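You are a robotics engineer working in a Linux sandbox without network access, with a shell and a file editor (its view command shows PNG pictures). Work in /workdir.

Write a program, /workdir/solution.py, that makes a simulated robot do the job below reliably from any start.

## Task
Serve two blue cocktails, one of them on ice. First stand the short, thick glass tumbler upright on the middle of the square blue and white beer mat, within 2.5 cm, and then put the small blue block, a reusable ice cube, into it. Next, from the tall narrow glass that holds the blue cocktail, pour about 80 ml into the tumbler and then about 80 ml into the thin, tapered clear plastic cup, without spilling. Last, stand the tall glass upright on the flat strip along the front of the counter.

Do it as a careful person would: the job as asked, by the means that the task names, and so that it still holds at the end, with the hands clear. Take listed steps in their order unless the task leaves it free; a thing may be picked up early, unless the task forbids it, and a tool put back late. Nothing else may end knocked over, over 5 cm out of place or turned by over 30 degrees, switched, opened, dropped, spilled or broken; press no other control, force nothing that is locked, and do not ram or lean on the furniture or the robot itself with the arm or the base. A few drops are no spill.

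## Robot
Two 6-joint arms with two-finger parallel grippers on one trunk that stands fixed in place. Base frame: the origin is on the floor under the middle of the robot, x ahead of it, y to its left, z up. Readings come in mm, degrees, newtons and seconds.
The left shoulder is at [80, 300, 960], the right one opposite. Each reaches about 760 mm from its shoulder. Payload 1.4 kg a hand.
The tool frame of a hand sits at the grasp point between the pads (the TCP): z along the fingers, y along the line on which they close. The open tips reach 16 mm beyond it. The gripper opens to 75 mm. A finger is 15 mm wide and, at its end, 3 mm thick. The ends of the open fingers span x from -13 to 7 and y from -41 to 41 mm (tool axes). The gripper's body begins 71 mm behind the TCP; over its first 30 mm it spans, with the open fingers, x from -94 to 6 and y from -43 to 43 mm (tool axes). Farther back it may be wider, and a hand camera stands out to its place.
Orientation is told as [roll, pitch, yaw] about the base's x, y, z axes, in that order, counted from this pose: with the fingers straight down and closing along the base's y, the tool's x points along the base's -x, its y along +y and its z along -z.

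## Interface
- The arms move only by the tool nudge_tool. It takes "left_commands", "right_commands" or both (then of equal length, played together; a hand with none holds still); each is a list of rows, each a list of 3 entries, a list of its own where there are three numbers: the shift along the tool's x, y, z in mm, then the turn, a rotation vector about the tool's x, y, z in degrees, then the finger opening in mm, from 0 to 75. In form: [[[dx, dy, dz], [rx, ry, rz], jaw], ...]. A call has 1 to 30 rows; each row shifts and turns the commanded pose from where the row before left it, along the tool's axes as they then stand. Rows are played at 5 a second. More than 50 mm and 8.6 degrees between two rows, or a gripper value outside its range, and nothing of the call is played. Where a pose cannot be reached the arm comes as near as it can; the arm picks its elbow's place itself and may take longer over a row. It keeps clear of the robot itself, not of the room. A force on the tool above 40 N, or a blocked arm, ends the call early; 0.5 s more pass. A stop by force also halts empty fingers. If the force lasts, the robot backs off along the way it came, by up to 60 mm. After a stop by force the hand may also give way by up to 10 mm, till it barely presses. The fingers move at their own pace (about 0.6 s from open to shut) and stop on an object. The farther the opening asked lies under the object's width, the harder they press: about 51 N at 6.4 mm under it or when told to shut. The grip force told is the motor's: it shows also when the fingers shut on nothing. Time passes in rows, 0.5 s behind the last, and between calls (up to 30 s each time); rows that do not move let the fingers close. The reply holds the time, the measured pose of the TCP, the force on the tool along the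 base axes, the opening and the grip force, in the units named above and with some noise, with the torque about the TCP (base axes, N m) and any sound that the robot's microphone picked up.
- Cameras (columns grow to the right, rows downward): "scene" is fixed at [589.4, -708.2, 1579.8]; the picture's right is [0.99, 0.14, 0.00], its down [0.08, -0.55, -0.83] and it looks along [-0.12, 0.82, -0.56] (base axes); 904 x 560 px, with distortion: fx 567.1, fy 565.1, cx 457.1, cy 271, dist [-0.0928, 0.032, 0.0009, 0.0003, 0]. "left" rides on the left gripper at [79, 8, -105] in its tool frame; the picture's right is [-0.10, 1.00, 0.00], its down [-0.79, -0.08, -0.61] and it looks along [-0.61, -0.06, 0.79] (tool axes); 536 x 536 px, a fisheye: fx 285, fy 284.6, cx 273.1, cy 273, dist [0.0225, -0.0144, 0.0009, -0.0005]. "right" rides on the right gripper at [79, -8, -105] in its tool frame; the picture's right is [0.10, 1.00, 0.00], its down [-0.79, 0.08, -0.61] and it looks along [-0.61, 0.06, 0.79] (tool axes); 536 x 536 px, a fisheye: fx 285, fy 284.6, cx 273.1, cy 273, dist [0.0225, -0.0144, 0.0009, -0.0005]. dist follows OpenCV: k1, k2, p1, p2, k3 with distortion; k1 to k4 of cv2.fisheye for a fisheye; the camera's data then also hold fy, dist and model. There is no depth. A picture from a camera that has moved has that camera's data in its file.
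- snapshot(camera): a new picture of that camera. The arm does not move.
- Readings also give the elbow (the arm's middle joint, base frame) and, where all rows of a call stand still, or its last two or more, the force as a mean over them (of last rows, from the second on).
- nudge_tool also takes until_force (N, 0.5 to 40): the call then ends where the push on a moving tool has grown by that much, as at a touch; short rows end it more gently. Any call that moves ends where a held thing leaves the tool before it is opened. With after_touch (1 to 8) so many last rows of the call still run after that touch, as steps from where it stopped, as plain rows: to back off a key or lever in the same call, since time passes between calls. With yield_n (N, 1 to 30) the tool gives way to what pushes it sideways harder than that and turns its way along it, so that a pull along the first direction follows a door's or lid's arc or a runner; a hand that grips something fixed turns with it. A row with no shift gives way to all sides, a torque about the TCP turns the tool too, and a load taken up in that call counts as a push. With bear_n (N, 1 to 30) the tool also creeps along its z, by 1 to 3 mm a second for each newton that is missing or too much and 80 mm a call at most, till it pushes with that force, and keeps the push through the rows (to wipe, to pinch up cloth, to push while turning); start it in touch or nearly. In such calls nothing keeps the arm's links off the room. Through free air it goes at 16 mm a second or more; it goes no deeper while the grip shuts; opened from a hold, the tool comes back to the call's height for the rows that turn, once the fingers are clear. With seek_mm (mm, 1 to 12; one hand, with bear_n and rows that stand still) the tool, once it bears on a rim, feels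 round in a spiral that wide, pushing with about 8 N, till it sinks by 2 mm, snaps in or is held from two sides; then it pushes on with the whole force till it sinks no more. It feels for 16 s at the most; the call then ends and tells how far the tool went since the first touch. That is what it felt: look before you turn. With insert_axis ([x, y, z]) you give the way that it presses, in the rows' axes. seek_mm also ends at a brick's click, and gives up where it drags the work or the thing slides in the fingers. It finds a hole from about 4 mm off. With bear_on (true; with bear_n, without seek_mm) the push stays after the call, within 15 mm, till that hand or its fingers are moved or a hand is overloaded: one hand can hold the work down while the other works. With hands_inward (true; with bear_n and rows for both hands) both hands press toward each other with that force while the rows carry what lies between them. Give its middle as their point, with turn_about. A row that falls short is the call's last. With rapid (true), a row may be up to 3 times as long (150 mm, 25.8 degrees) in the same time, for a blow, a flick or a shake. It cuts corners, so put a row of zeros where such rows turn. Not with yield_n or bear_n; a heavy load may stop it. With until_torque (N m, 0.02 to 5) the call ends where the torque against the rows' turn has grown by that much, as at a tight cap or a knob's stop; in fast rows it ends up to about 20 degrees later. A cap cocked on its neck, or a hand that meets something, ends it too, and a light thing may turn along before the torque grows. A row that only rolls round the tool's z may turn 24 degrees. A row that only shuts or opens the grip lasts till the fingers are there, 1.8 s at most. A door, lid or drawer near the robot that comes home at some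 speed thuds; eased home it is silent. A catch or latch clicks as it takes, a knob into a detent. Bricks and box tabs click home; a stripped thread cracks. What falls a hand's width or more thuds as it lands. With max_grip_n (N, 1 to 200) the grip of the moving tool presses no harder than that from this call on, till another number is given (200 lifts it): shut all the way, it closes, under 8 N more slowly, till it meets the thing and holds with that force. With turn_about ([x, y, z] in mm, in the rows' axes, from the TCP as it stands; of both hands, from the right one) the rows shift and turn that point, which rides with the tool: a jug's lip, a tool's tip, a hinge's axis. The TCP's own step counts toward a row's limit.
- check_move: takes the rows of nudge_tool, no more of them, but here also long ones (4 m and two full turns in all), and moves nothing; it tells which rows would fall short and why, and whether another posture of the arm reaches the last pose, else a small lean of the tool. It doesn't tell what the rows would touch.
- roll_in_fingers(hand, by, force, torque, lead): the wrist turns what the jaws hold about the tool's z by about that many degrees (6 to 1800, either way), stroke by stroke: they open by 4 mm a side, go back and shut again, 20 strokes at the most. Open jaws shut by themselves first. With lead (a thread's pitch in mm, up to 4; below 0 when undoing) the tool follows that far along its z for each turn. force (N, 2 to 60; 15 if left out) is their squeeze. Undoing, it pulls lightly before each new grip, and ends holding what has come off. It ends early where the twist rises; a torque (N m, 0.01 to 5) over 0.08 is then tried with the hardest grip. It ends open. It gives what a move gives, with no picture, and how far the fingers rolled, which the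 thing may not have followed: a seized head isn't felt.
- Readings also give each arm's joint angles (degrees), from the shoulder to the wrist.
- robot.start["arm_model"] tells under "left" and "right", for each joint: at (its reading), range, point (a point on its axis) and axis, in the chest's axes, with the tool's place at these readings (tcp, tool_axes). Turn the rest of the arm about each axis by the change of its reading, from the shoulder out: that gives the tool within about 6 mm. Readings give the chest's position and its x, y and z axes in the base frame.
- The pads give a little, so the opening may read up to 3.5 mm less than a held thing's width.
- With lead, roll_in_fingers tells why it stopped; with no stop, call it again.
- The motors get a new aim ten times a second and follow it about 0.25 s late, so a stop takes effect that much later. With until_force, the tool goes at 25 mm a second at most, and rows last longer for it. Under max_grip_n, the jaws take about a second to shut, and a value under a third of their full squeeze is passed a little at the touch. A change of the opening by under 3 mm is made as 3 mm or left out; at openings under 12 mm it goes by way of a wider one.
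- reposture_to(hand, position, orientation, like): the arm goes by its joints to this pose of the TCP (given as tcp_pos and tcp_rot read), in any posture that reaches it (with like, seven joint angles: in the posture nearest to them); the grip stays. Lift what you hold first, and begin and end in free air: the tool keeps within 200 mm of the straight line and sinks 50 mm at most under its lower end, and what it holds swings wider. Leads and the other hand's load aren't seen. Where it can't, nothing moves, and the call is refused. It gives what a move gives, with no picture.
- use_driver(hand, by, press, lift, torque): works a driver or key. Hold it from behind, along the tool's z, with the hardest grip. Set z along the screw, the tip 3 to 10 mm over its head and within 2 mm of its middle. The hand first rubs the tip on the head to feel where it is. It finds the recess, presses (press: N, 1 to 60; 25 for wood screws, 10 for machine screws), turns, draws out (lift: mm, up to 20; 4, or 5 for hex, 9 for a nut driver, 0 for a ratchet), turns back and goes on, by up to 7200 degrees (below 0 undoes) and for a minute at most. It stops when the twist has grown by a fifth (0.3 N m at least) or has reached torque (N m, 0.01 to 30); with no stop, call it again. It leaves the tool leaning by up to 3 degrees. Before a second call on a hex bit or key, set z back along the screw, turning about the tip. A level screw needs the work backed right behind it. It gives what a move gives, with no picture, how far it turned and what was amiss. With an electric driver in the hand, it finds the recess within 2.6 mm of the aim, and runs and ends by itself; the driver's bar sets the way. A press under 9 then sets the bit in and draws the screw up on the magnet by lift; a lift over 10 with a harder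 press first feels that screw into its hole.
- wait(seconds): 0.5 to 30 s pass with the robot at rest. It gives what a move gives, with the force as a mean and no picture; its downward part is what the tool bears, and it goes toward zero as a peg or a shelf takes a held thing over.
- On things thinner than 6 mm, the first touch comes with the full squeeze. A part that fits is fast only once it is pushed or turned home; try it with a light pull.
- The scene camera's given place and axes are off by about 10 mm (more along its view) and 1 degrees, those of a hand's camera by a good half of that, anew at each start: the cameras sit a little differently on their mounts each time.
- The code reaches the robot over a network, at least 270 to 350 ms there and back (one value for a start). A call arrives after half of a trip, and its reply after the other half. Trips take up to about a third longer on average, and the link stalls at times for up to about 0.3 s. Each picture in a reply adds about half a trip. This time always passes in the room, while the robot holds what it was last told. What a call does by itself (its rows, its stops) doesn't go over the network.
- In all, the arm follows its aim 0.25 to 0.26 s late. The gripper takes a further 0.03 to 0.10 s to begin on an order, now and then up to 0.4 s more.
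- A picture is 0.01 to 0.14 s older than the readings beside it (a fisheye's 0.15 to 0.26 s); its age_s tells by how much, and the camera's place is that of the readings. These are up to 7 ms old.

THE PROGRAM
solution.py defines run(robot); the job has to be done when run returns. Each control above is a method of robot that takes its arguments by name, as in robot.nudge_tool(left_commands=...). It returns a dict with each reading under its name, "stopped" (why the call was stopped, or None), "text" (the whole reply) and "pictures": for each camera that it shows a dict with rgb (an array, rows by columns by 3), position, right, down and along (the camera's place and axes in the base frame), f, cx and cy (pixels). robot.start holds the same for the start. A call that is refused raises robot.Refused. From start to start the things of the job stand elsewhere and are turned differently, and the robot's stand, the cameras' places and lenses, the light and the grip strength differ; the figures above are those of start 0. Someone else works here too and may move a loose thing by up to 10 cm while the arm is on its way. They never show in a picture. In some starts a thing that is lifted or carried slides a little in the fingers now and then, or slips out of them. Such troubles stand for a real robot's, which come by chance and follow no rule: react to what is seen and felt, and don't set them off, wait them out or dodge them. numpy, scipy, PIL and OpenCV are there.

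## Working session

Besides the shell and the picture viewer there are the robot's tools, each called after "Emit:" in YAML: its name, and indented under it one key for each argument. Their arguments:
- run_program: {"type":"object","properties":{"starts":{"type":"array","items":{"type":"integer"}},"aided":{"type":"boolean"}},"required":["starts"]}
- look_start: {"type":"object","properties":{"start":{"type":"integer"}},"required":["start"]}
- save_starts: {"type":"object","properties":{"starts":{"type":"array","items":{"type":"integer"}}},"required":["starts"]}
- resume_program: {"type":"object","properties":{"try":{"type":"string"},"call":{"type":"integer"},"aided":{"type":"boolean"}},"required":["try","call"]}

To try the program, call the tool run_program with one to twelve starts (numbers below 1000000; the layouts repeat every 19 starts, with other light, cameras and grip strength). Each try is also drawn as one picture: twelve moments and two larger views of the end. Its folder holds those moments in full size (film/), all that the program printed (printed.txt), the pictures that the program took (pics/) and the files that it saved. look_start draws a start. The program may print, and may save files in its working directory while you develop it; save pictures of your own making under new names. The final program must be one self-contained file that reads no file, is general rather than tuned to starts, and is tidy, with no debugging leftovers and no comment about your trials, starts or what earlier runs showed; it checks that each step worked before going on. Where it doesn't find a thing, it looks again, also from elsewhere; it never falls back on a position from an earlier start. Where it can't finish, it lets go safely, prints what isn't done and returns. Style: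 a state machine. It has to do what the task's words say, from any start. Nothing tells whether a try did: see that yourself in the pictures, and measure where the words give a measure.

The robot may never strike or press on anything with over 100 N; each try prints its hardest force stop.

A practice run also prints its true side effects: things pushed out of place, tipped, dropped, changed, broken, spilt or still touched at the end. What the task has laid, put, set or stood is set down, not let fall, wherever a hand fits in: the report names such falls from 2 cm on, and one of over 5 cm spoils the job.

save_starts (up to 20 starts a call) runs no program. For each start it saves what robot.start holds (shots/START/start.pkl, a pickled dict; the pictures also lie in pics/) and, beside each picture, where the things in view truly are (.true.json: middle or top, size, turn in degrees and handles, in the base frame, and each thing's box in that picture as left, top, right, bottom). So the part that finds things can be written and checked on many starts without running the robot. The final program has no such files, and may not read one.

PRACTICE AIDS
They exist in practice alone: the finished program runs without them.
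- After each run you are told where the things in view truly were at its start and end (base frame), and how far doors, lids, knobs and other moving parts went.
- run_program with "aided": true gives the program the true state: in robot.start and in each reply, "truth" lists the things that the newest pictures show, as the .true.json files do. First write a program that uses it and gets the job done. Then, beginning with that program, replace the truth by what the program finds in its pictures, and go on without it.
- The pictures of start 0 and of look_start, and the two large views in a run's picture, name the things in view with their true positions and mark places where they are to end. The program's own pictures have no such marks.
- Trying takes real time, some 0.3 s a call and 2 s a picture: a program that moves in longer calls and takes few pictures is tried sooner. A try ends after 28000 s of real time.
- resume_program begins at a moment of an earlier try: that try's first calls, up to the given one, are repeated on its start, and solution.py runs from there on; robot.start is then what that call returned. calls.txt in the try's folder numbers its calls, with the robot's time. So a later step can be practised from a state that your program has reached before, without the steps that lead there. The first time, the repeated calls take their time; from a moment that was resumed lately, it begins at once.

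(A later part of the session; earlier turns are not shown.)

View /tmp/a.png

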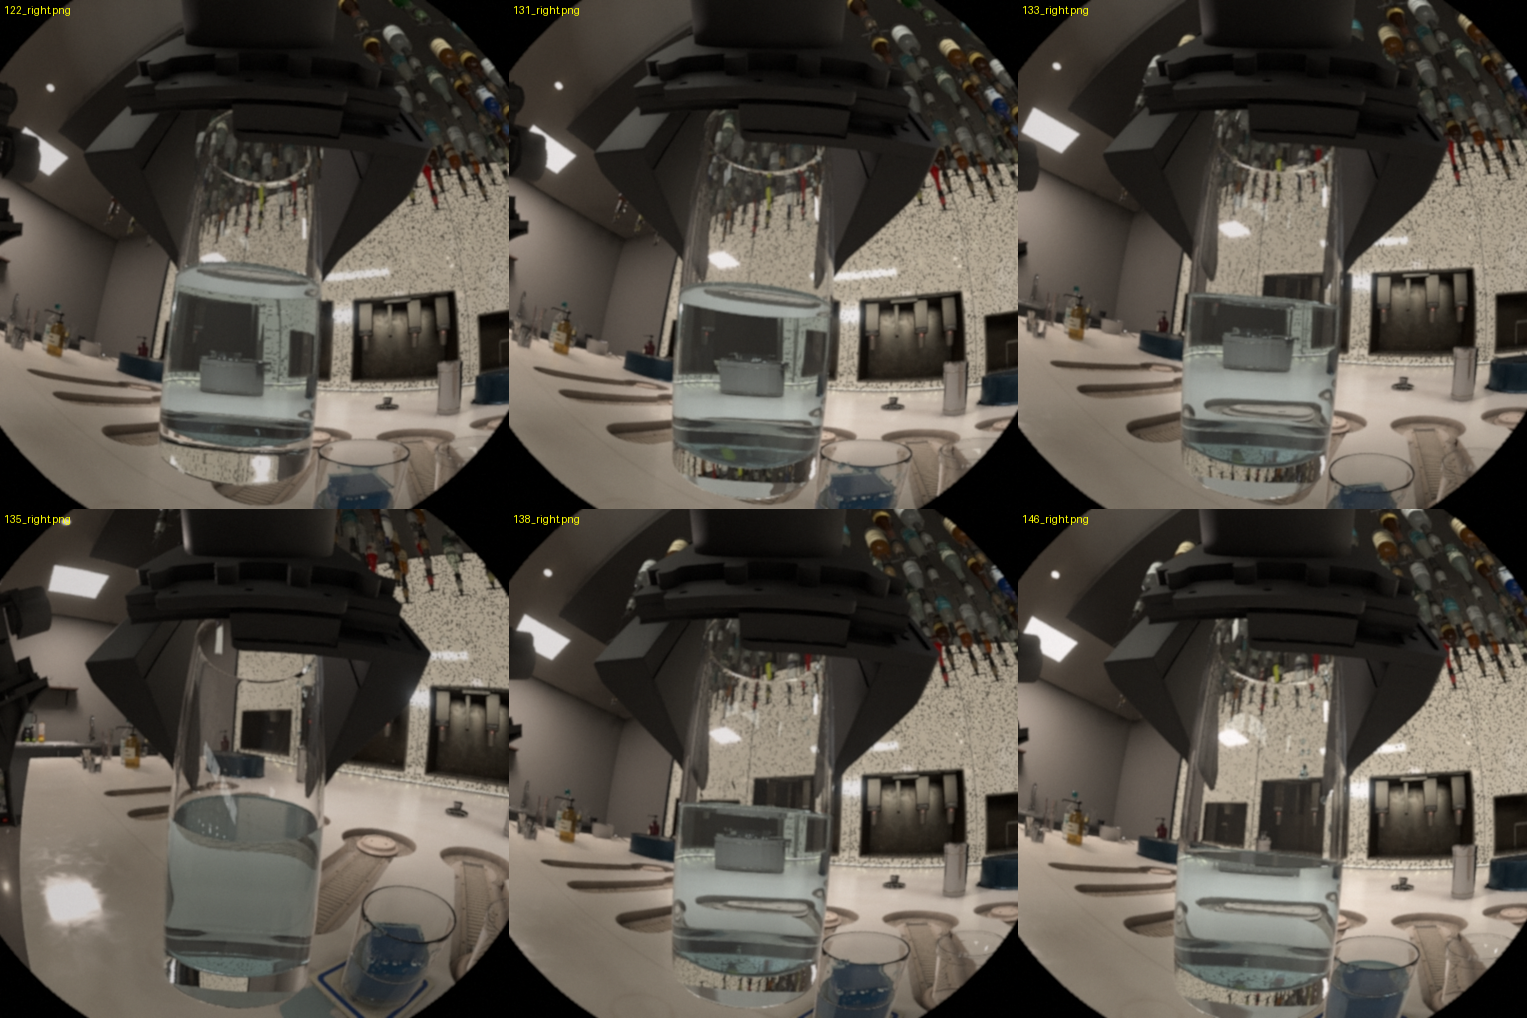

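```bash
cd /workdir && cat > dev/e8.py <<'E'


def brink_look(hand, r, *a, **k):
    if 'tip_glass' in REC.stack:
        view = hand.masked(hand.in_tool_axes(hand.look()), hand.width(), None)
        say('  BRINK tilt %.1f' % hand.load.tilt(hand.pose()[1]), 'lean', hand.load.lean())
        SEATS['glass'](view, hand.load)


def run(robot):
    job = instrument(robot); wrap(Hand, 'settle', brink_look)
    try:
        job.run()
    except Exception:
        traceback.print_exc(); say(traceback.format_exc())
    finally:
        finish_log()
E
dev/mk.sh e8
```

```text
(no output)
```

Emit:
run_program:
  starts: [6015,6006,6014,6008]

```text
start 6015: the program ran to its end; ended at 441 s after 190 calls; force stops 0; side effects: none; picture: runs/019_start6015/film.png
truly, at the start (base frame, mm): tumbler middle [425.0, 164.0, 946.0], turned 15.0 degrees; beer mat middle [579.0, -35.0, 901.0], turned 162.0 degrees; small block middle [425.0, -79.0, 922.0], turned 69.0 degrees; tall glass middle [552.0, -323.0, 975.0], turned -142.0 degrees; plastic cup middle [650.0, -155.0, 933.0], turned -90.0 degrees; counter front strip top [460.0, 250.0, 900.0], turned -90.0 degrees; third lane key middle [353.0, 336.0, 775.0], slid to -0.0 (shut 0.0, open 5.0); sixth lane key middle [353.0, -398.0, 775.0], slid to -0.0 (shut 0.0, open 5.0); fourth lane key middle [353.0, 93.0, 775.0], slid to -0.0 (shut 0.0, open 5.0); second lane key middle [353.0, 571.0, 775.0], slid to -0.0 (shut 0.0, open 5.0); fifth lane key middle [353.0, -155.0, 775.0], slid to -0.0 (shut 0.0, open 5.0)
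truly, at the end (base frame, mm): tumbler middle [578.0, -37.0, 948.0], turned 21.0 degrees; beer mat middle [579.0, -35.0, 901.0], turned 162.0 degrees; small block middle [578.0, -38.0, 936.0], turned 117.0 degrees; tall glass middle [506.0, -243.0, 975.0], turned -147.0 degrees; plastic cup middle [649.0, -154.0, 933.0], turned -91.0 degrees; counter front strip top [460.0, 250.0, 900.0], turned -90.0 degrees; sixth lane key middle [353.0, -398.0, 775.0], slid to -0.0 (shut 0.0, open 5.0); fifth lane key middle [353.0, -155.0, 775.0], slid to -0.0 (shut 0.0, open 5.0); fourth lane key middle [353.0, 93.0, 775.0], slid to -0.0 (shut 0.0, open 5.0); fifth cup carrier middle [651.0, -155.0, 886.0], slid to 334.8 (shut 0.0, open 335.0)
truly, parts that move: third lane key slides from 0 (shut) to 5 (open) mm: -0 at the start, -0 to -0 on the way, -0 at the end; sixth lane key slides from 0 (shut) to 5 (open) mm: -0 at the start, -0 to -0 on the way, -0 at the end; fourth lane key slides from 0 (shut) to 5 (open) mm: -0 at the start, -0 to -0 on the way, -0 at the end; second lane key slides from 0 (shut) to 5 (open) mm: -0 at the start, -0 to -0 on the way, -0 at the end; fifth lane key slides from 0 (shut) to 5 (open) mm: -0 at the start, -0 to -0 on the way, -0 at the end; fifth cup carrier slides from 0 (shut) to 335 (open) mm: 334.8 at the start, 334.8 to 334.8 on the way, 334.8 at the end; fourth cup carrier slides from 0 (shut) to 319 (open) mm: 0 at the start, 0 to 0 on the way, 0 at the end; sixth cup carrier slides from 0 (shut) to 377 (open) mm: 0 at the start, 0 to 0 on the way, 0 at the end
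Poured into the tumbler: 82 ml
Poured into the cup: 79 ml

start 6006: the program ran to its end; ended at 335 s after 145 calls; force stops 0; side effects: none; picture: runs/019_start6006/film.png
truly, at the start (base frame, mm): tumbler middle [594.0, -20.0, 946.0], turned 172.0 degrees; beer mat middle [561.0, -169.0, 901.0], turned -99.0 degrees; small block middle [414.0, 22.0, 922.0], turned 89.0 degrees; tall glass middle [466.0, -213.0, 975.0], turned 96.0 degrees; plastic cup middle [700.0, -305.0, 933.0], turned -90.0 degrees; counter front strip top [510.0, 100.0, 900.0], turned -90.0 degrees; fifth lane key middle [403.0, -305.0, 775.0], slid to -0.0 (shut 0.0, open 5.0); third lane key middle [403.0, 186.0, 775.0], slid to -0.0 (shut 0.0, open 5.0); second lane key middle [403.0, 421.0, 775.0], slid to -0.0 (shut 0.0, open 5.0); sixth lane key middle [403.0, -548.0, 775.0], slid to -0.0 (shut 0.0, open 5.0); fourth lane key middle [403.0, -57.0, 775.0], slid to -0.0 (shut 0.0, open 5.0); first lane key middle [403.0, 662.0, 775.0], slid to -0.0 (shut 0.0, open 5.0); fifth cup carrier middle [701.0, -305.0, 886.0], slid to 334.8 (shut 0.0, open 335.0)
truly, at the end (base frame, mm): tumbler middle [558.0, -164.0, 948.0], turned 108.0 degrees; beer mat middle [561.0, -169.0, 901.0], turned -99.0 degrees; small block middle [557.0, -164.0, 936.0], turned 48.0 degrees; tall glass middle [527.0, -411.0, 975.0], turned 86.0 degrees; plastic cup middle [700.0, -303.0, 933.0], turned -90.0 degrees; counter front strip top [510.0, 100.0, 900.0], turned -90.0 degrees; fifth lane key middle [403.0, -305.0, 775.0], slid to -0.0 (shut 0.0, open 5.0); second lane key middle [403.0, 421.0, 775.0], slid to -0.0 (shut 0.0, open 5.0); sixth lane key middle [403.0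, -548.0, 775.0], slid to -0.0 (shut 0.0, open 5.0); third lane key middle [403.0, 186.0, 775.0], slid to -0.0 (shut 0.0, open 5.0); first lane key middle [403.0, 662.0, 775.0], slid to -0.0 (shut 0.0, open 5.0); fifth cup carrier middle [701.0, -305.0, 886.0], slid to 334.8 (shut 0.0, open 335.0); fourth lane key middle [403.0, -57.0, 775.0], slid to -0.0 (shut 0.0, open 5.0)
truly, parts that move: fifth lane key slides from 0 (shut) to 5 (open) mm: -0 at the start, -0 to -0 on the way, -0 at the end; third lane key slides from 0 (shut) to 5 (open) mm: -0 at the start, -0 to -0 on the way, -0 at the end; second lane key slides from 0 (shut) to 5 (open) mm: -0 at the start, -0 to -0 on the way, -0 at the end; sixth lane key slides from 0 (shut) to 5 (open) mm: -0 at the start, -0 to -0 on the way, -0 at the end; fourth lane key slides from 0 (shut) to 5 (open) mm: -0 at the start, -0 to -0 on the way, -0 at the end; first lane key slides from 0 (shut) to 5 (open) mm: -0 at the start, -0 to -0 on the way, -0 at the end; fifth cup carrier slides from 0 (shut) to 335 (open) mm: 334.8 at the start, 334.8 to 334.8 on the way, 334.8 at the end; sixth cup carrier slides from 0 (shut) to 377 (open) mm: 0 at the start, 0 to 0 on the way, 0 at the end
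Poured into the tumbler: 75 ml
Poured into the cup: 80 ml

start 6014: the program ran to its end; ended at 349 s after 154 calls; force stops 0; side effects: none; picture: runs/019_start6014/film.png
truly, at the start (base frame, mm): tumbler middle [600.0, 243.0, 946.0], turned -43.0 degrees; beer mat middle [543.0, 113.0, 901.0], turned 174.0 degrees; small block middle [436.0, 240.0, 922.0], turned -60.0 degrees; tall glass middle [420.0, -33.0, 975.0], turned 103.0 degrees; plastic cup middle [700.0, -305.0, 933.0], turned -90.0 degrees; counter front strip top [510.0, 100.0, 900.0], turned -90.0 degrees; fifth lane key middle [403.0, -305.0, 775.0], slid to -0.0 (shut 0.0, open 5.0); third lane key middle [403.0, 186.0, 775.0], slid to -0.0 (shut 0.0, open 5.0); second lane key middle [403.0, 421.0, 775.0], slid to -0.0 (shut 0.0, open 5.0); fourth lane key middle [403.0, -57.0, 775.0], slid to -0.0 (shut 0.0, open 5.0); sixth lane key middle [403.0, -548.0, 775.0], slid to -0.0 (shut 0.0, open 5.0); first lane key middle [403.0, 662.0, 775.0], slid to -0.0 (shut 0.0, open 5.0); fifth cup carrier middle [701.0, -305.0, 886.0], slid to 334.8 (shut 0.0, open 335.0)
truly, at the end (base frame, mm): tumbler middle [542.0, 109.0, 948.0], turned -84.0 degrees; beer mat middle [543.0, 113.0, 901.0], turned 174.0 degrees; small block middle [542.0, 109.0, 936.0], turned -20.0 degrees; tall glass middle [522.0, -363.0, 975.0], turned 93.0 degrees; plastic cup middle [701.0, -303.0, 933.0], turned -90.0 degrees; counter front strip top [510.0, 100.0, 900.0], turned -90.0 degrees; fifth lane key middle [403.0, -305.0, 775.0], slid to -0.0 (shut 0.0, open 5.0); sixth lane key middle [403.0, -548.0, 775.0], slid to -0.0 (shut 0.0, open 5.0); third lane key middle [403.0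, 186.0, 775.0], slid to -0.0 (shut 0.0, open 5.0); fifth cup carrier middle [701.0, -305.0, 886.0], slid to 334.8 (shut 0.0, open 335.0); fourth lane key middle [403.0, -57.0, 775.0], slid to -0.0 (shut 0.0, open 5.0)
truly, parts that move: fifth lane key slides from 0 (shut) to 5 (open) mm: -0 at the start, -0 to -0 on the way, -0 at the end; third lane key slides from 0 (shut) to 5 (open) mm: -0 at the start, -0 to -0 on the way, -0 at the end; second lane key slides from 0 (shut) to 5 (open) mm: -0 at the start, -0 to -0 on the way, -0 at the end; fourth lane key slides from 0 (shut) to 5 (open) mm: -0 at the start, -0 to -0 on the way, -0 at the end; sixth lane key slides from 0 (shut) to 5 (open) mm: -0 at the start, -0 to -0 on the way, -0 at the end; first lane key slides from 0 (shut) to 5 (open) mm: -0 at the start, -0 to -0 on the way, -0 at the end; fifth cup carrier slides from 0 (shut) to 335 (open) mm: 334.8 at the start, 334.8 to 334.8 on the way, 334.8 at the end; sixth cup carrier slides from 0 (shut) to 377 (open) mm: 0 at the start, 0 to 0 on the way, 0 at the end
Poured into the tumbler: 83 ml
Poured into the cup: 81 ml

start 6008: the program ran to its end; ended at 313 s after 143 calls; force stops 0; side effects: none; picture: runs/019_start6008/film.png
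truly, at the start (base frame, mm): tumbler middle [585.0, 71.0, 946.0], turned -19.0 degrees; beer mat middle [480.0, -211.0, 901.0], turned 4.0 degrees; small block middle [543.0, -113.0, 922.0], turned -67.0 degrees; tall glass middle [566.0, -443.0, 975.0], turned -123.0 degrees; plastic cup middle [700.0, -255.0, 933.0], turned -90.0 degrees; counter front strip top [510.0, 150.0, 900.0], turned -90.0 degrees; fifth lane key middle [403.0, -255.0, 775.0], slid to -0.0 (shut 0.0, open 5.0); third lane key middle [403.0, 236.0, 775.0], slid to -0.0 (shut 0.0, open 5.0); second lane key middle [403.0, 471.0, 775.0], slid to -0.0 (shut 0.0, open 5.0); sixth lane key middle [403.0, -498.0, 775.0], slid to -0.0 (shut 0.0, open 5.0); fourth lane key middle [403.0, -7.0, 775.0], slid to -0.0 (shut 0.0, open 5.0); fifth cup carrier middle [701.0, -255.0, 886.0], slid to 334.8 (shut 0.0, open 335.0); first lane key middle [403.0, 712.0, 775.0], slid to -0.0 (shut 0.0, open 5.0)
truly, at the end (base frame, mm): tumbler middle [484.0, -214.0, 948.0], turned -15.0 degrees; beer mat middle [482.0, -212.0, 901.0], turned 0.0 degrees; small block middle [484.0, -214.0, 936.0], turned -79.0 degrees; tall glass middle [547.0, -96.0, 975.0], turned -120.0 degrees; plastic cup middle [700.0, -258.0, 933.0], turned -89.0 degrees; counter front strip top [510.0, 150.0, 900.0], turned -90.0 degrees; second lane key middle [403.0, 471.0, 775.0], slid to -0.0 (shut 0.0, open 5.0); third lane key middle [403.0, 236.0, 775.0], slid to -0.0 (shut 0.0, open 5.0); fifth lane key middle [403.0, -255.0, 775.0], slid to -0.0 (shut 0.0, open 5.0); sixth lane key middle [403.0, -498.0, 775.0], slid to -0.0 (shut 0.0, open 5.0); fifth cup carrier middle [701.0, -255.0, 886.0], slid to 334.8 (shut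 0.0, open 335.0)
truly, parts that move: fifth lane key slides from 0 (shut) to 5 (open) mm: -0 at the start, -0 to -0 on the way, -0 at the end; third lane key slides from 0 (shut) to 5 (open) mm: -0 at the start, -0 to -0 on the way, -0 at the end; second lane key slides from 0 (shut) to 5 (open) mm: -0 at the start, -0 to -0 on the way, -0 at the end; sixth lane key slides from 0 (shut) to 5 (open) mm: -0 at the start, -0 to -0 on the way, -0 at the end; fourth lane key slides from 0 (shut) to 5 (open) mm: -0 at the start, -0 to -0 on the way, -0 at the end; fifth cup carrier slides from 0 (shut) to 335 (open) mm: 334.8 at the start, 334.8 to 334.8 on the way, 334.8 at the end; first lane key slides from 0 (shut) to 5 (open) mm: -0 at the start, -0 to -0 on the way, -0 at the end; fourth cup carrier slides from 0 (shut) to 319 (open) mm: 0 at the start, 0 to 0 on the way, 0 at the end
Poured into the tumbler: 79 ml
Poured into the cup: 77 ml
```

```bash
cd /workdir && cp /tmp/sol_018.py solution.py; for r in runs/019_*; do echo $r; grep -E "seat glass|BRINK|GAUGE|TIP|SETBACK|pick glass" $r/notes.txt | sed -E "s/np.float64\(([0-9]+\.[0-9])[0-9]*\)/\1/g; s/seat glass //; s/ +/ /g; s/slid [0-9.]+ //; s/ -?0\. ?\]$/]/; s/ t[0-9]+//; s/'//g" | awk '/BRINK/{printf "%s %s %s %s => ", $1,$2,$3,$4; getline; $1=""; print; next} /TIP/{next} /GAUGE/{printf "      V %s lag %s\n",$4,$NF; next} {print}' | awk '/^      V/{printf "%s",$0; next} {printf "\n%s",$0}' | cut -c1-130; echo; done
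```

```text
runs/019_start6006

#70 -- pick glass
#82 0.86 shift [ 1.5 0.2 -4.1] lean [ 0. -1.]
#87 0.93 shift [1.5 0.7 6.9] lean [-0.5 3.2]
#89 0.93 shift [ 0.3 0.1 -0.1] lean [-0.5 3.2]      V 191.0 lag 1.90
#93 BRINK tilt 60.2 =>  0.80 shift [0.5 0. 0.1] lean [-0.6 3.1]
#97 0.91 shift [ 1.9 -0.2 0.3] lean [-0.5 3.2]      V 137.0 lag 1.90
#101 0.83 shift [ 0.2 -0.6 4.1] lean [-0.4 6.]      V 137.7 lag 1.90
#106 BRINK tilt 66.2 =>  0.81 shift [ 0.5 -0. 0.1] lean [-0.4 6.]
#110 0.79 shift [ 0.4 -0.1 0.5] lean [-0.4 6.4]      V 116.1 lag 2.13
#114 0.85 shift [-2.1 -0.4 8.9] lean [-0.2 12.1]      V 119.3 lag 2.13
#119 BRINK tilt 69.0 =>  0.68 shift [0.3 0.1 0.1] lean [-0.2 12.1]
#123 0.84 shift [-0. 0.1 -0. ] lean [-0.2 12.2]      V 62.6 lag 1.80
#127 0.86 shift [0.1 0.1 0.3] lean [-0.2 12.2]      V 63.2 lag 1.80
#129 BRINK tilt 73.8 =>  0.66 shift [ 6.2 0.5 -5.8] lean [ 0.3 11.1]
#133 0.81 shift [ 6. 1.1 -5. ] lean [-0.7 11.3]      V 38.9 lag 1.79
#136 0.82 shift [ 0.1 -0.1 0.1] lean [-0.6 11.3]

runs/019_start6008

#70 -- pick glass
#82 0.92 shift [-1.5 -0.8 -3.6] lean [ 0.1 -0.6]
#87 0.92 shift [-0.1 0.4 0.1] lean [ 0. -0.4]
#89 0.92 shift [ 0. 0.2 -0.2] lean [-0. -0.4]      V 195.2 lag 1.90
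#93 BRINK tilt 59.7 =>  0.79 shift [0.4 0. 0. ] lean [-0. -0.5]
#97 0.93 shift [-0. 0.2 0.2] lean [-0.1 -0.3]      V 141.5 lag 1.77
#101 0.94 shift [-0.1 0. -0. ] lean [-0.1 -0.2]      V 141.5 lag 1.77
#105 BRINK tilt 66.0 =>  0.77 shift [ 0.3 -0.1 -0. ] lean [-0.1 -0.2]
#109 0.93 shift [-0.1 0. 0.1] lean [-0.1 -0.1]      V 116.7 lag 1.71
#113 0.90 shift [ 0.1 -0.2 -0.1] lean [-0. -0.1]      V 120.5 lag 1.71
#116 BRINK tilt 68.1 =>  0.79 shift [ 0.2 -0. -0.1] lean [ 0. -0.2]
#120 0.90 shift [-0. -0.1 -0.2] lean [ 0. -0.2]      V 73.1 lag 1.94
#124 0.90 shift [ 0. -0. -0.1] lean [ 0.1 -0.3]      V 71.8 lag 1.94
#127 BRINK tilt 73.4 =>  0.74 shift [ 0.2 0. -0.2] lean [ 0.1 -0.4]
#131 0.91 shift [-0. 0. 0.] lean [ 0.1 -0.2]      V 43.1 lag 2.10
#134 0.88 shift [ 0.1 -0.2 0. ] lean [ 0.2 -0.4]

runs/019_start6014

#68 -- pick glass
#80 0.96 shift [-1.5 1.9 -2.2] lean [-1. -0.4]
#85 0.87 shift [ 0.1 -0.3 0.1] lean [-0.9 -0.3]
#87 0.84 shift [ 0. -0.2 -0.3] lean [-0.7 -0.4]      V 199.8 lag 1.90
#91 BRINK tilt 58.5 =>  0.84 shift [ 0.5 -0.2 0.4] lean [-0.6 -0.1]
#95 0.90 shift [ 0. -0.2 0.2] lean [-0.6 -0.2]      V 149.2 lag 2.19
#99 0.88 shift [-0. -0.2 0. ] lean [-0.5 -0.2]      V 148.5 lag 2.19
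#102 BRINK tilt 65.1 =>  0.91 shift [ 0.6 -0.4 2.4] lean [-0.4 2.1]
#106 0.84 shift [ 0.6 -0.2 0.6] lean [-0.4 0.4]      V 126.8 lag 2.59
#110 0.87 shift [-0. -0.1 0.3] lean [-0.3 0.8]      V 126.8 lag 2.59
#114 BRINK tilt 68.3 =>  0.80 shift [ 0.6 -0.1 0.5] lean [-0.2 1.]
#118 0.90 shift [2.6 0.3 2.8] lean [-0.4 3.4]      V 116.7 lag 2.55
#123 0.93 shift [ 0.2 -0. 0.1] lean [-0.4 3.4]      V 116.7 lag 2.55
#126 BRINK tilt 69.1 =>  0.76 shift [ 1.2 -0.6 1.9] lean [ 0.1 6.1]
#130 0.86 shift [ 0.5 -0.7 2.6] lean [-0.2 6.5]      V 68.2 lag 2.60
#134 0.85 shift [ 0.3 -0. -0.1] lean [-0.2 6.4]      V 67.5 lag 2.60
#138 BRINK tilt 74.6 =>  0.68 shift [ 3.4 0.2 -4. ] lean [-0.1 6.2]
#142 0.79 shift [ 3. -0.5 -1.3] lean [ 0.7 6.7]      V 35.3 lag 2.21
#145 0.81 shift [ 0.3 0.1 -0.5] lean [ 0.7 6.4]

runs/019_start6015

#74 -- pick glass
#85 0.90 shift [-3.4 -0.5 -2.8] lean [ 0.2 -0.8]
#90 0.92 shift [-0.2 -0.1 0.1] lean [ 0.2 -0.7]
#92 0.91 shift [4. 0.1 1.7] lean [ 0. 0.8]      V 193.6 lag 1.90
#97 BRINK tilt 59.6 =>  0.82 shift [ 0.8 -0.1 0.4] lean [ 0.1 0.9]
#101 0.81 shift [0.8 0.1 9.8] lean [-0. 5.8]      V 148.5 lag 1.98
#105 0.80 shift [-0. -0.1 0.3] lean [-0. 5.9]      V 147.9 lag 1.98
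#109 BRINK tilt 65.4 =>  0.85 shift [ 0.6 -0.1 0.2] lean [-0. 6.]
#113 0.80 shift [ 0. -0.1 0.1] lean [ 0. 5.9]      V 111.7 lag 1.87
#117 0.76 shift [ 0.3 -0. 0.3] lean [-0. 5.8]      V 112.9 lag 1.87
#122 BRINK tilt 69.0 =>  0.67 shift [ 0.4 0.2 -0.1] lean [ 0. 5.8]
#126 0.77 shift [1.6 0. 5.9] lean [-0.1 8.7]      V 60.2 lag 1.84
#130 0.79 shift [-1.5 0.2 3.6] lean [-0.3 11.8]      V 60.8 lag 1.84
#133 0.67 shift [ 0.1 -0. 0. ] lean [-0.2 11.8]
#141 -- pick glass
#153 0.82 shift [-1.5 0.1 -0.5] lean [-0.1 -0.1]
#158 0.86 shift [-0.2 0.2 -0.4] lean [-0.2 -0.4]      V 57.1 lag 1.84
#162 BRINK tilt 75.3 =>  0.63 shift [ 1.2 -0.6 3.3] lean [ 0.1 2.1]
#166 0.80 shift [ 0.9 -0.7 5. ] lean [ 0.2 3.1]      V 40.7 lag 2.02
#170 0.79 shift [-0.8 -0.1 4.8] lean [-0.3 5.4]      V 41.3 lag 2.02
#174 BRINK tilt 77.2 =>  0.54 shift [-0. 0.1 -0. ] lean [-0.3 5.4]
#178 0.78 shift [4.2 0.8 6.9] lean [-0.6 8.7]      V 34.1 lag 2.10
#181 0.76 shift [ 0. -0.2 0.1] lean [-0.5 8.8]
```

```bash
cd /workdir && python3 - <<'E'
from PIL import Image, ImageDraw
import glob
fs=['runs/018_start6015/pics/%s_right.png'%n for n in ('104','120','135','151')]
W=Image.new('RGB',(1600,330))
for i,f in enumerate(fs):
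    im=Image.open(f).convert('RGB').rotate(180).crop((240,360,460,536)).resize((400,320),Image.LANCZOS); ImageDraw.Draw(im).text((4,4),f[-13:],fill=(255,255,0)); W.paste(im,(400*i,0))
W.save('/tmp/b.png')
E
python3 dev/ends.py runs/019_* && python3 - <<'E'
from PIL import Image
a=Image.open('/tmp/a.png'); b=Image.open('/tmp/b.png'); W=Image.new('RGB',(1600,a.size[1]+330)); W.paste(b,(0,0)); W.paste(a,(0,330)); W.save('/tmp/a.png')
E
```

```text
(no output)
```

View /tmp/a.png

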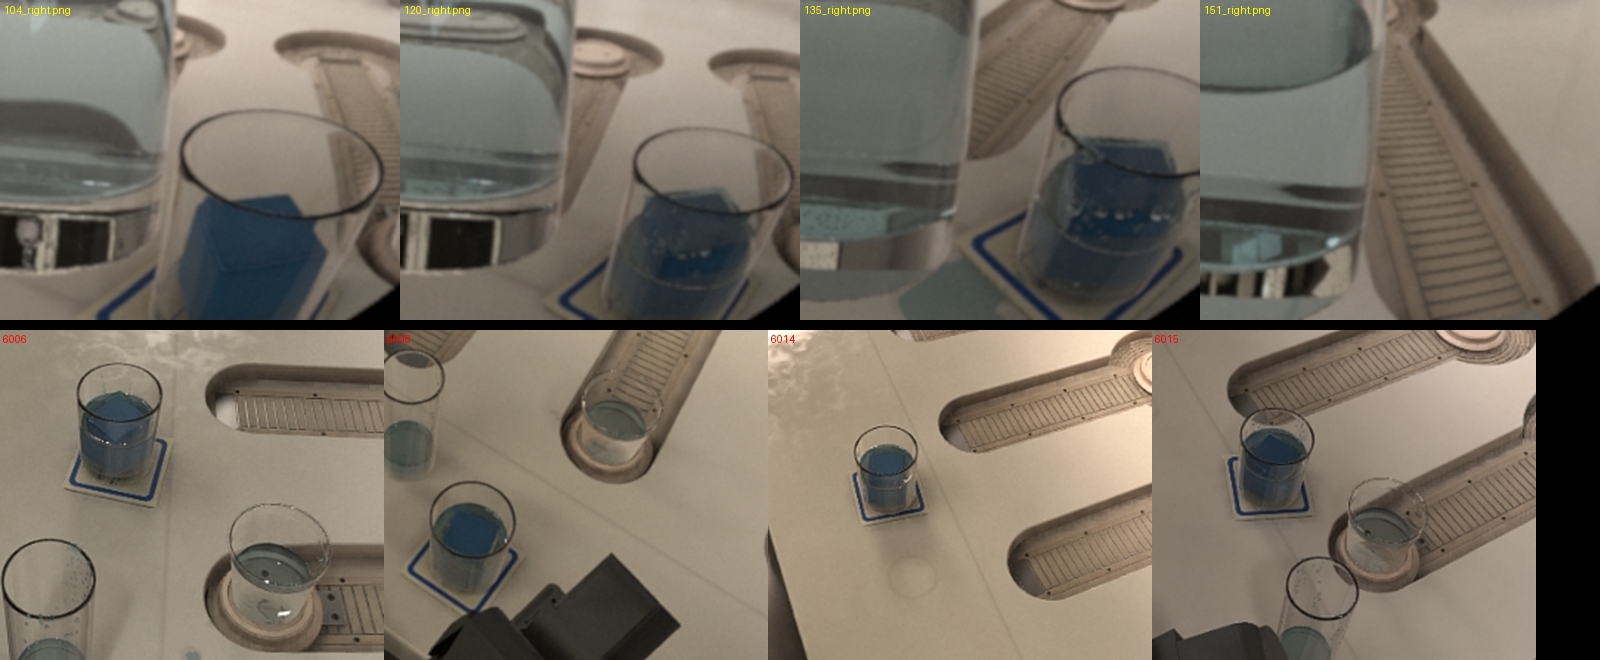

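```bash
cd /workdir && cat > dev/e9.py <<'E'


def run(robot):
    """Pours of different sizes into the tumbler, watched by the left hand's camera."""
    job = instrument(robot); crew = job.crew
    try:
        state = job.prepare
        while state != job.tip_glass:
            try: state = state()
            except Setback as e: state = job.recover
        left, hand = crew.hands
        assert crew.hand is hand
        rim = job.world.top('tumbler'); d = job.pour.direction
        say('direction', d, 'azimuth', job.pour.azimuth, 'rim', rim)
        best = None
        for az in range(-110, -9, 10):
            for dist in (200, 240, 280):
                for pitch in (35, 45, 55):
                    A = attitude(az, pitch); eye = rim - dist * heading(az) + 90 * UP - 30 * heading(d)
                    p = eye - A @ left.mount[0]
                    ok = job.planner.comfort(left, p[None], A[None], 75.)[0] > 3
                    P, AX = job.pour.poses(job.world, hand.load, np.array([0, 20, 42, 60, 80.]))
                    m, r = hand.body(P, AX, 62); m = np.concatenate([m, posed(hand.load.hull(), P, AX)], 1).reshape(-1, 3)
                    ml, rl = left.body(p[None], A[None], 75.)
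                    gap = (np.linalg.norm(m[:, None] - ml[0], axis=2) - rl).min() - 45
                    merit = -dist / 100 + 2 * abs(np.sin(np.radians(az - d)))
                    if ok and gap > 25 and (best is None or merit > best[0]): best = merit, p, A, az, dist
        say('watch', best[3:])
        crew.hand = left; crew.go((best[1], best[2])); crew.hand = hand
        def shot(tag):
            left.look(); say('  SHOT', tag, 'tilt %.1f' % hand.load.tilt(hand.pose()[1]))
        def sweep(end, rate, **options):
            start = hand.load.tilt(hand.aim[1])
            tilts = np.linspace(start, end, 2 + int(abs(end - start) / 4))[1:]
            hand.move(list(zip(*job.pour.poses(job.world, hand.load, tilts))), 110.0, rate, **options)
        for portion in (40, 3, 5, 8, 12, 20):
            crew.go(job.beside_vessel()); trim = hand.trim
            tilt = brimming_tilt(job.volume - portion) + job.lag
            sweep(brimming_tilt(job.volume) + job.lag - 6, 22.0)
            hand.settle(3.0, 1.0, tries=2)
            sweep(tilt, 4.0, weight=glass_weight(job.volume - portion))
            for k in range(3): shot('pour %d' % portion)
            hand.reading = REC.wait(seconds=0.5)
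            job.tipped = hand.load.tilt(hand.pose()[1])
            sweep(0, 25.0, trim=trim)
            shot('after %d' % portion)
            job.served['tumbler'] = 0; job.gauge_glass()
        job.served = {'tumbler': 80, 'cup': 80}
        crew.hand = left; crew.park(); crew.hand = hand
        job.stand_glass()
    except Exception:
        traceback.print_exc(); say(traceback.format_exc())
    finally:
        finish_log()
E
dev/mk.sh e9
```

```text
(no output)
```

Emit:
run_program:
  starts: [6011]

```text
start 6011: the program ran to its end; ended at 185 s after 90 calls; force stops 0; side effects: spoon glass is still touched; picture: runs/020_start6011/film.png
truly, at the start (base frame, mm): tumbler middle [541.0, 225.0, 946.0], turned 121.0 degrees; beer mat middle [491.0, -47.0, 901.0], turned -142.0 degrees; small block middle [433.0, 148.0, 922.0], turned 81.0 degrees; tall glass middle [508.0, -268.0, 975.0], turned -146.0 degrees; plastic cup middle [700.0, -205.0, 933.0], turned -90.0 degrees; counter front strip top [510.0, 200.0, 900.0], turned -90.0 degrees; third lane key middle [403.0, 286.0, 775.0], slid to -0.0 (shut 0.0, open 5.0); fifth lane key middle [403.0, -205.0, 775.0], slid to -0.0 (shut 0.0, open 5.0); sixth lane key middle [403.0, -448.0, 775.0], slid to -0.0 (shut 0.0, open 5.0); second lane key middle [403.0, 521.0, 775.0], slid to -0.0 (shut 0.0, open 5.0); fourth lane key middle [403.0, 43.0, 775.0], slid to -0.0 (shut 0.0, open 5.0); fifth cup carrier middle [701.0, -205.0, 886.0], slid to 334.8 (shut 0.0, open 335.0)
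truly, at the end (base frame, mm): tumbler middle [489.0, -48.0, 948.0], turned 69.0 degrees; beer mat middle [491.0, -47.0, 901.0], turned -142.0 degrees; small block middle [489.0, -47.0, 936.0], turned 51.0 degrees; tall glass middle [404.0, 17.0, 1147.0], turned -89.0 degrees; plastic cup middle [700.0, -205.0, 933.0], turned -90.0 degrees; counter front strip top [510.0, 200.0, 900.0], turned -90.0 degrees; second lane key middle [403.0, 521.0, 775.0], slid to -0.0 (shut 0.0, open 5.0); fourth lane key middle [403.0, 43.0, 775.0], slid to -0.0 (shut 0.0, open 5.0); fifth lane key middle [403.0, -205.0, 775.0], slid to -0.0 (shut 0.0, open 5.0)
truly, parts that move: third lane key slides from 0 (shut) to 5 (open) mm: -0 at the start, -0 to -0 on the way, -0 at the end; fifth lane key slides from 0 (shut) to 5 (open) mm: -0 at the start, -0 to -0 on the way, -0 at the end; sixth lane key slides from 0 (shut) to 5 (open) mm: -0 at the start, -0 to -0 on the way, -0 at the end; second lane key slides from 0 (shut) to 5 (open) mm: -0 at the start, -0 to -0 on the way, -0 at the end; fourth lane key slides from 0 (shut) to 5 (open) mm: -0 at the start, -0 to -0 on the way, -0 at the end; fifth cup carrier slides from 0 (shut) to 335 (open) mm: 334.8 at the start, 334.8 to 334.8 on the way, 334.8 at the end
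Traceback (most recent call last):
  File "solution.py", line 2052, in run
    say('watch', best[3:])
                 ~~~~^^^^
TypeError: 'NoneType' object is not subscriptable
```

```bash
cd /workdir && grep direction runs/020_start6011/notes.txt && python3 - <<'E'
s=open('dev/e9.py').read()
a=s.index("        best = None"); b=s.index("        say('watch'")
s=s[:a]+"        best = watch_pose(job, left, hand, rim, d)\n"+s[b:]
s='''

def watch_pose(job, left, hand, rim, d):
    best = None
    P, AX = job.pour.poses(job.world, hand.load, np.array([0, 20, 42, 60, 80.]))
    m, r = hand.body(P, AX, 62); m = np.concatenate([m, posed(hand.load.hull(), P, AX)], 1).reshape(-1, 3)
    r = np.tile(np.r_[r, np.zeros(len(hand.load.hull()))], 5)
    for look in range(-150, -39, 10):
      for az in range(-70, 31, 15):
        for dist in (180, 220, 260, 300, 340):
            for pitch in (10, 25, 40, 55):
              for z in (40, 90, 140):
                A = attitude(az, pitch); eye = rim - dist * heading(look) + z * UP - 25 * heading(d)
                p = eye - A @ left.mount[0]
                pts = np.array([rim + 50 * UP, rim - 60 * heading(d) + 60 * UP, rim - 60 * heading(d) - 80 * UP])
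                merit = -dist / 80 + 3 * abs(np.sin(np.radians(look - d))) - z / 100
                if best and merit < best[0]: continue
                if not job.planner.comfort(left, p[None], A[None], 75.)[0] > 2: continue
                if not left.masked(left.blank, 75., None).sees(left.pixels((pts - p) @ A)).all(): continue
                ml, rl = left.body(p[None], A[None], 75.)
                if (np.linalg.norm(m[:, None] - ml[0], axis=2) - rl - r[:, None]).min() > 45: best = merit, p, A, look, az, dist, pitch, z
    return best
'''+s
open('dev/e9.py','w').write(s)
E
cd dev && python3 - <<'E'
import sys; sys.path.insert(0,'/workdir/dev')
from truepose import *
import pickle,time
m=module(); exec(open('e9.py').read(),m.__dict__)
L=pickle.load(open('/workdir/runs/020_start6011/log.pkl','rb'))[-1]; d,T=shot(7)
class R: start=d
J=m.Job(R); left,hand=J.crew.hands
for k,v in L['places'].items(): J.world.put(k,v,3)
hand.load=m.Load(*L['hands']['right']['load']); J.pour,_=J.planner.pour(hand,hand.load,'tumbler')
t=time.time(); print(J.pour.direction, m.watch_pose(J,left,hand,J.world.top('tumbler'),J.pour.direction),time.time()-t)
E
```

```text
#90 t184 direction -37.8136483004635 azimuth 30.186351699536505 rim [489.6 -50.4 992. ]
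140.16246641454234 (np.float64(-1.3464079017847639), array([ 604.94,   64.01, 1087.28]), array([[-0.44,  0.64,  0.63],
       [ 0.37,  0.77, -0.53],
       [-0.82,  0.  , -0.57]]), -90, -40, 220, 55, 90) 1.5642783641815186
```

```bash
cd /workdir/dev && python3 - <<'E'
import sys; sys.path.insert(0,'/workdir/dev')
from truepose import *
import pickle,time
m=module(); exec(open('e9.py').read(),m.__dict__)
L=pickle.load(open('/workdir/runs/020_start6011/log.pkl','rb'))[-1]; d,T=shot(7)
class R: start=d
J=m.Job(R); left,hand=J.crew.hands
for k,v in L['places'].items(): J.world.put(k,v,3)
hand.load=m.Load(*L['hands']['right']['load']); J.pour,_=J.planner.pour(hand,hand.load,'tumbler'); J.pour=J.pour._replace(direction=-37.8,azimuth=30.2)
t=time.time(); print(J.pour.direction, m.watch_pose(J,left,hand,J.world.top('tumbler'),J.pour.direction),time.time()-t)
E
cd /workdir; dev/mk.sh e9
```

```text
-37.8 (np.float64(-0.9962570743547482), array([ 577.72,   70.17, 1087.28]), array([[-0.33,  0.82,  0.47],
       [ 0.47,  0.57, -0.67],
       [-0.82,  0.  , -0.57]]), -100, -55, 220, 55, 90) 1.4928410053253174
```

Emit:
run_program:
  starts: [6011]

```text
start 6011: the program ran to its end; ended at 340 s after 164 calls; force stops 0; side effects: none; picture: runs/021_start6011/film.png
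truly, at the start (base frame, mm): tumbler middle [541.0, 225.0, 946.0], turned 121.0 degrees; beer mat middle [491.0, -47.0, 901.0], turned -142.0 degrees; small block middle [433.0, 148.0, 922.0], turned 81.0 degrees; tall glass middle [508.0, -268.0, 975.0], turned -146.0 degrees; plastic cup middle [700.0, -205.0, 933.0], turned -90.0 degrees; counter front strip top [510.0, 200.0, 900.0], turned -90.0 degrees; third lane key middle [403.0, 286.0, 775.0], slid to -0.0 (shut 0.0, open 5.0); fifth lane key middle [403.0, -205.0, 775.0], slid to -0.0 (shut 0.0, open 5.0); sixth lane key middle [403.0, -448.0, 775.0], slid to -0.0 (shut 0.0, open 5.0); second lane key middle [403.0, 521.0, 775.0], slid to -0.0 (shut 0.0, open 5.0); fourth lane key middle [403.0, 43.0, 775.0], slid to -0.0 (shut 0.0, open 5.0); fifth cup carrier middle [701.0, -205.0, 886.0], slid to 334.8 (shut 0.0, open 335.0)
truly, at the end (base frame, mm): tumbler middle [492.0, -52.0, 948.0], turned 61.0 degrees; beer mat middle [491.0, -47.0, 901.0], turned -142.0 degrees; tall glass middle [472.0, 90.0, 975.0], turned -98.0 degrees; plastic cup middle [700.0, -205.0, 933.0], turned -90.0 degrees; fifth cup carrier middle [701.0, -205.0, 886.0], slid to 334.8 (shut 0.0, open 335.0); fourth lane key middle [403.0, 43.0, 775.0], slid to -0.0 (shut 0.0, open 5.0)
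truly, parts that move: third lane key slides from 0 (shut) to 5 (open) mm: -0 at the start, -0 to -0 on the way, -0 at the end; fifth lane key slides from 0 (shut) to 5 (open) mm: -0 at the start, -0 to -0 on the way, -0 at the end; sixth lane key slides from 0 (shut) to 5 (open) mm: -0 at the start, -0 to -0 on the way, -0 at the end; second lane key slides from 0 (shut) to 5 (open) mm: -0 at the start, -0 to -0 on the way, -0 at the end; fourth lane key slides from 0 (shut) to 5 (open) mm: -0 at the start, -0 to -0 on the way, -0 at the end; fifth cup carrier slides from 0 (shut) to 335 (open) mm: 334.8 at the start, 334.8 to 334.8 on the way, 334.8 at the end
```

```bash
cd /workdir && cp /tmp/sol_018.py solution.py; grep -E "watch|direction|SHOT after|GAUGE|Trace" runs/021_start6011/notes.txt | cut -c1-60 | tr '\n' ';'; python3 - <<'E'
from PIL import Image, ImageDraw
import glob
fs=sorted(glob.glob('runs/021_start6011/pics/*left.png'))[-24:]
im=Image.open(fs[0]).convert('RGB').rotate(180); im.save('/tmp/b.png'); print(fs[0])
W=Image.new('RGB',(8*200,3*300))
for i,f in enumerate(fs):
    im=Image.open(f).convert('RGB').rotate(180).crop((150,90,390,450)).resize((200,300),Image.LANCZOS); ImageDraw.Draw(im).text((4,4),f[-12:],fill=(255,255,0)); W.paste(im,(200*(i%8),300*(i//8)))
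W.save('/tmp/a.png')
E
```

```text
#89 t181   GAUGE V 194.3 {'tumbler': 0.0, 'cup': 0.0} lag 1.;#89 t181 direction -38.29137068517323 azimuth 29.70862931482;#89 t181 watch (-110, -70, 220, 55, 40);#100 t209   SHOT after 40 tilt 0.4;#101 t209   GAUGE V 154.9 {'tumbler': np.float64(39.30636617;#111 t230   SHOT after 3 tilt 0.3;#112 t230   GAUGE V 147.9 {'tumbler': np.float64(7.063818275;#121 t250   SHOT after 5 tilt 0.3;#122 t250   GAUGE V 141.5 {'tumbler': np.float64(6.399645590;#131 t269   SHOT after 8 tilt 0.5;#132 t269   GAUGE V 134.5 {'tumbler': np.float64(7.015444234;#142 t291   SHOT after 12 tilt 1.1;#143 t291   GAUGE V 119.3 {'tumbler': np.float64(15.21876358;#152 t312   SHOT after 20 tilt 0.7;#153 t312   GAUGE V 100.4 {'tumbler': np.float64(18.85499681;runs/021_start6011/pics/119_left.png
```

View /tmp/a.png

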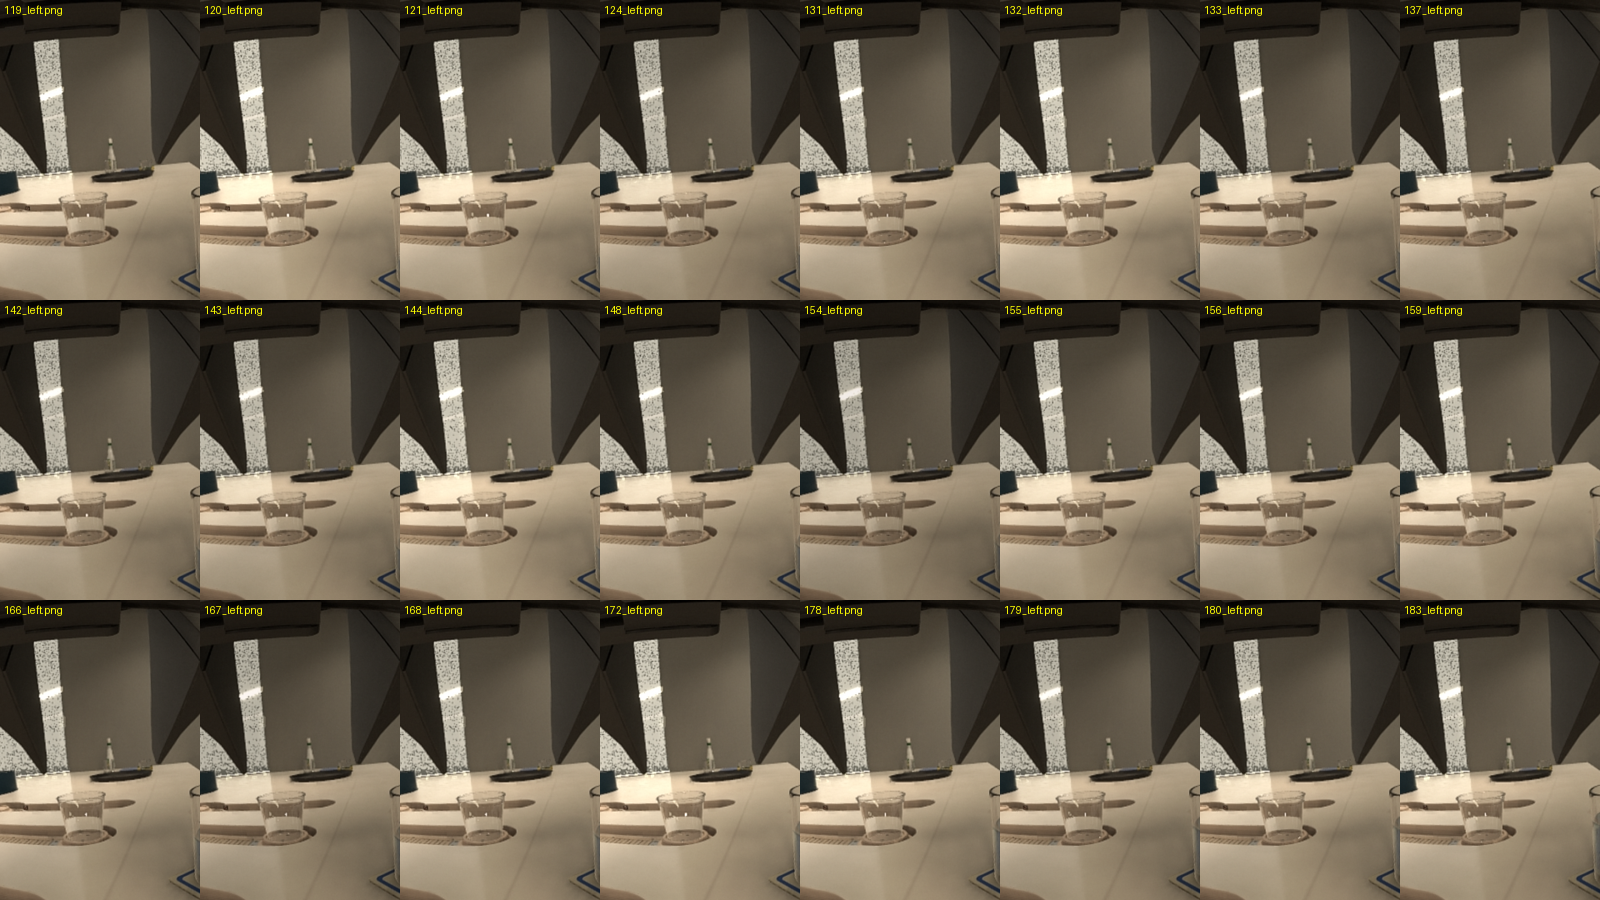

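```bash
cd /workdir && python3 - <<'E'
from PIL import Image, ImageDraw
import glob
fs=sorted(glob.glob('runs/021_start6011/pics/*left.png'))[-24:]
fs=[fs[i] for i in (0,2,4,6,8,10,12,16,20,23)]
W=Image.new('RGB',(5*300,2*480))
for i,f in enumerate(fs):
    im=Image.open(f).convert('RGB').rotate(180).crop((345,180,536,486)).resize((300,480),Image.LANCZOS); ImageDraw.Draw(im).text((4,4),f[-12:],fill=(255,255,0)); W.paste(im,(300*(i%5),480*(i//5)))
W.save('/tmp/a.png')
E
```

```text
(no output)
```

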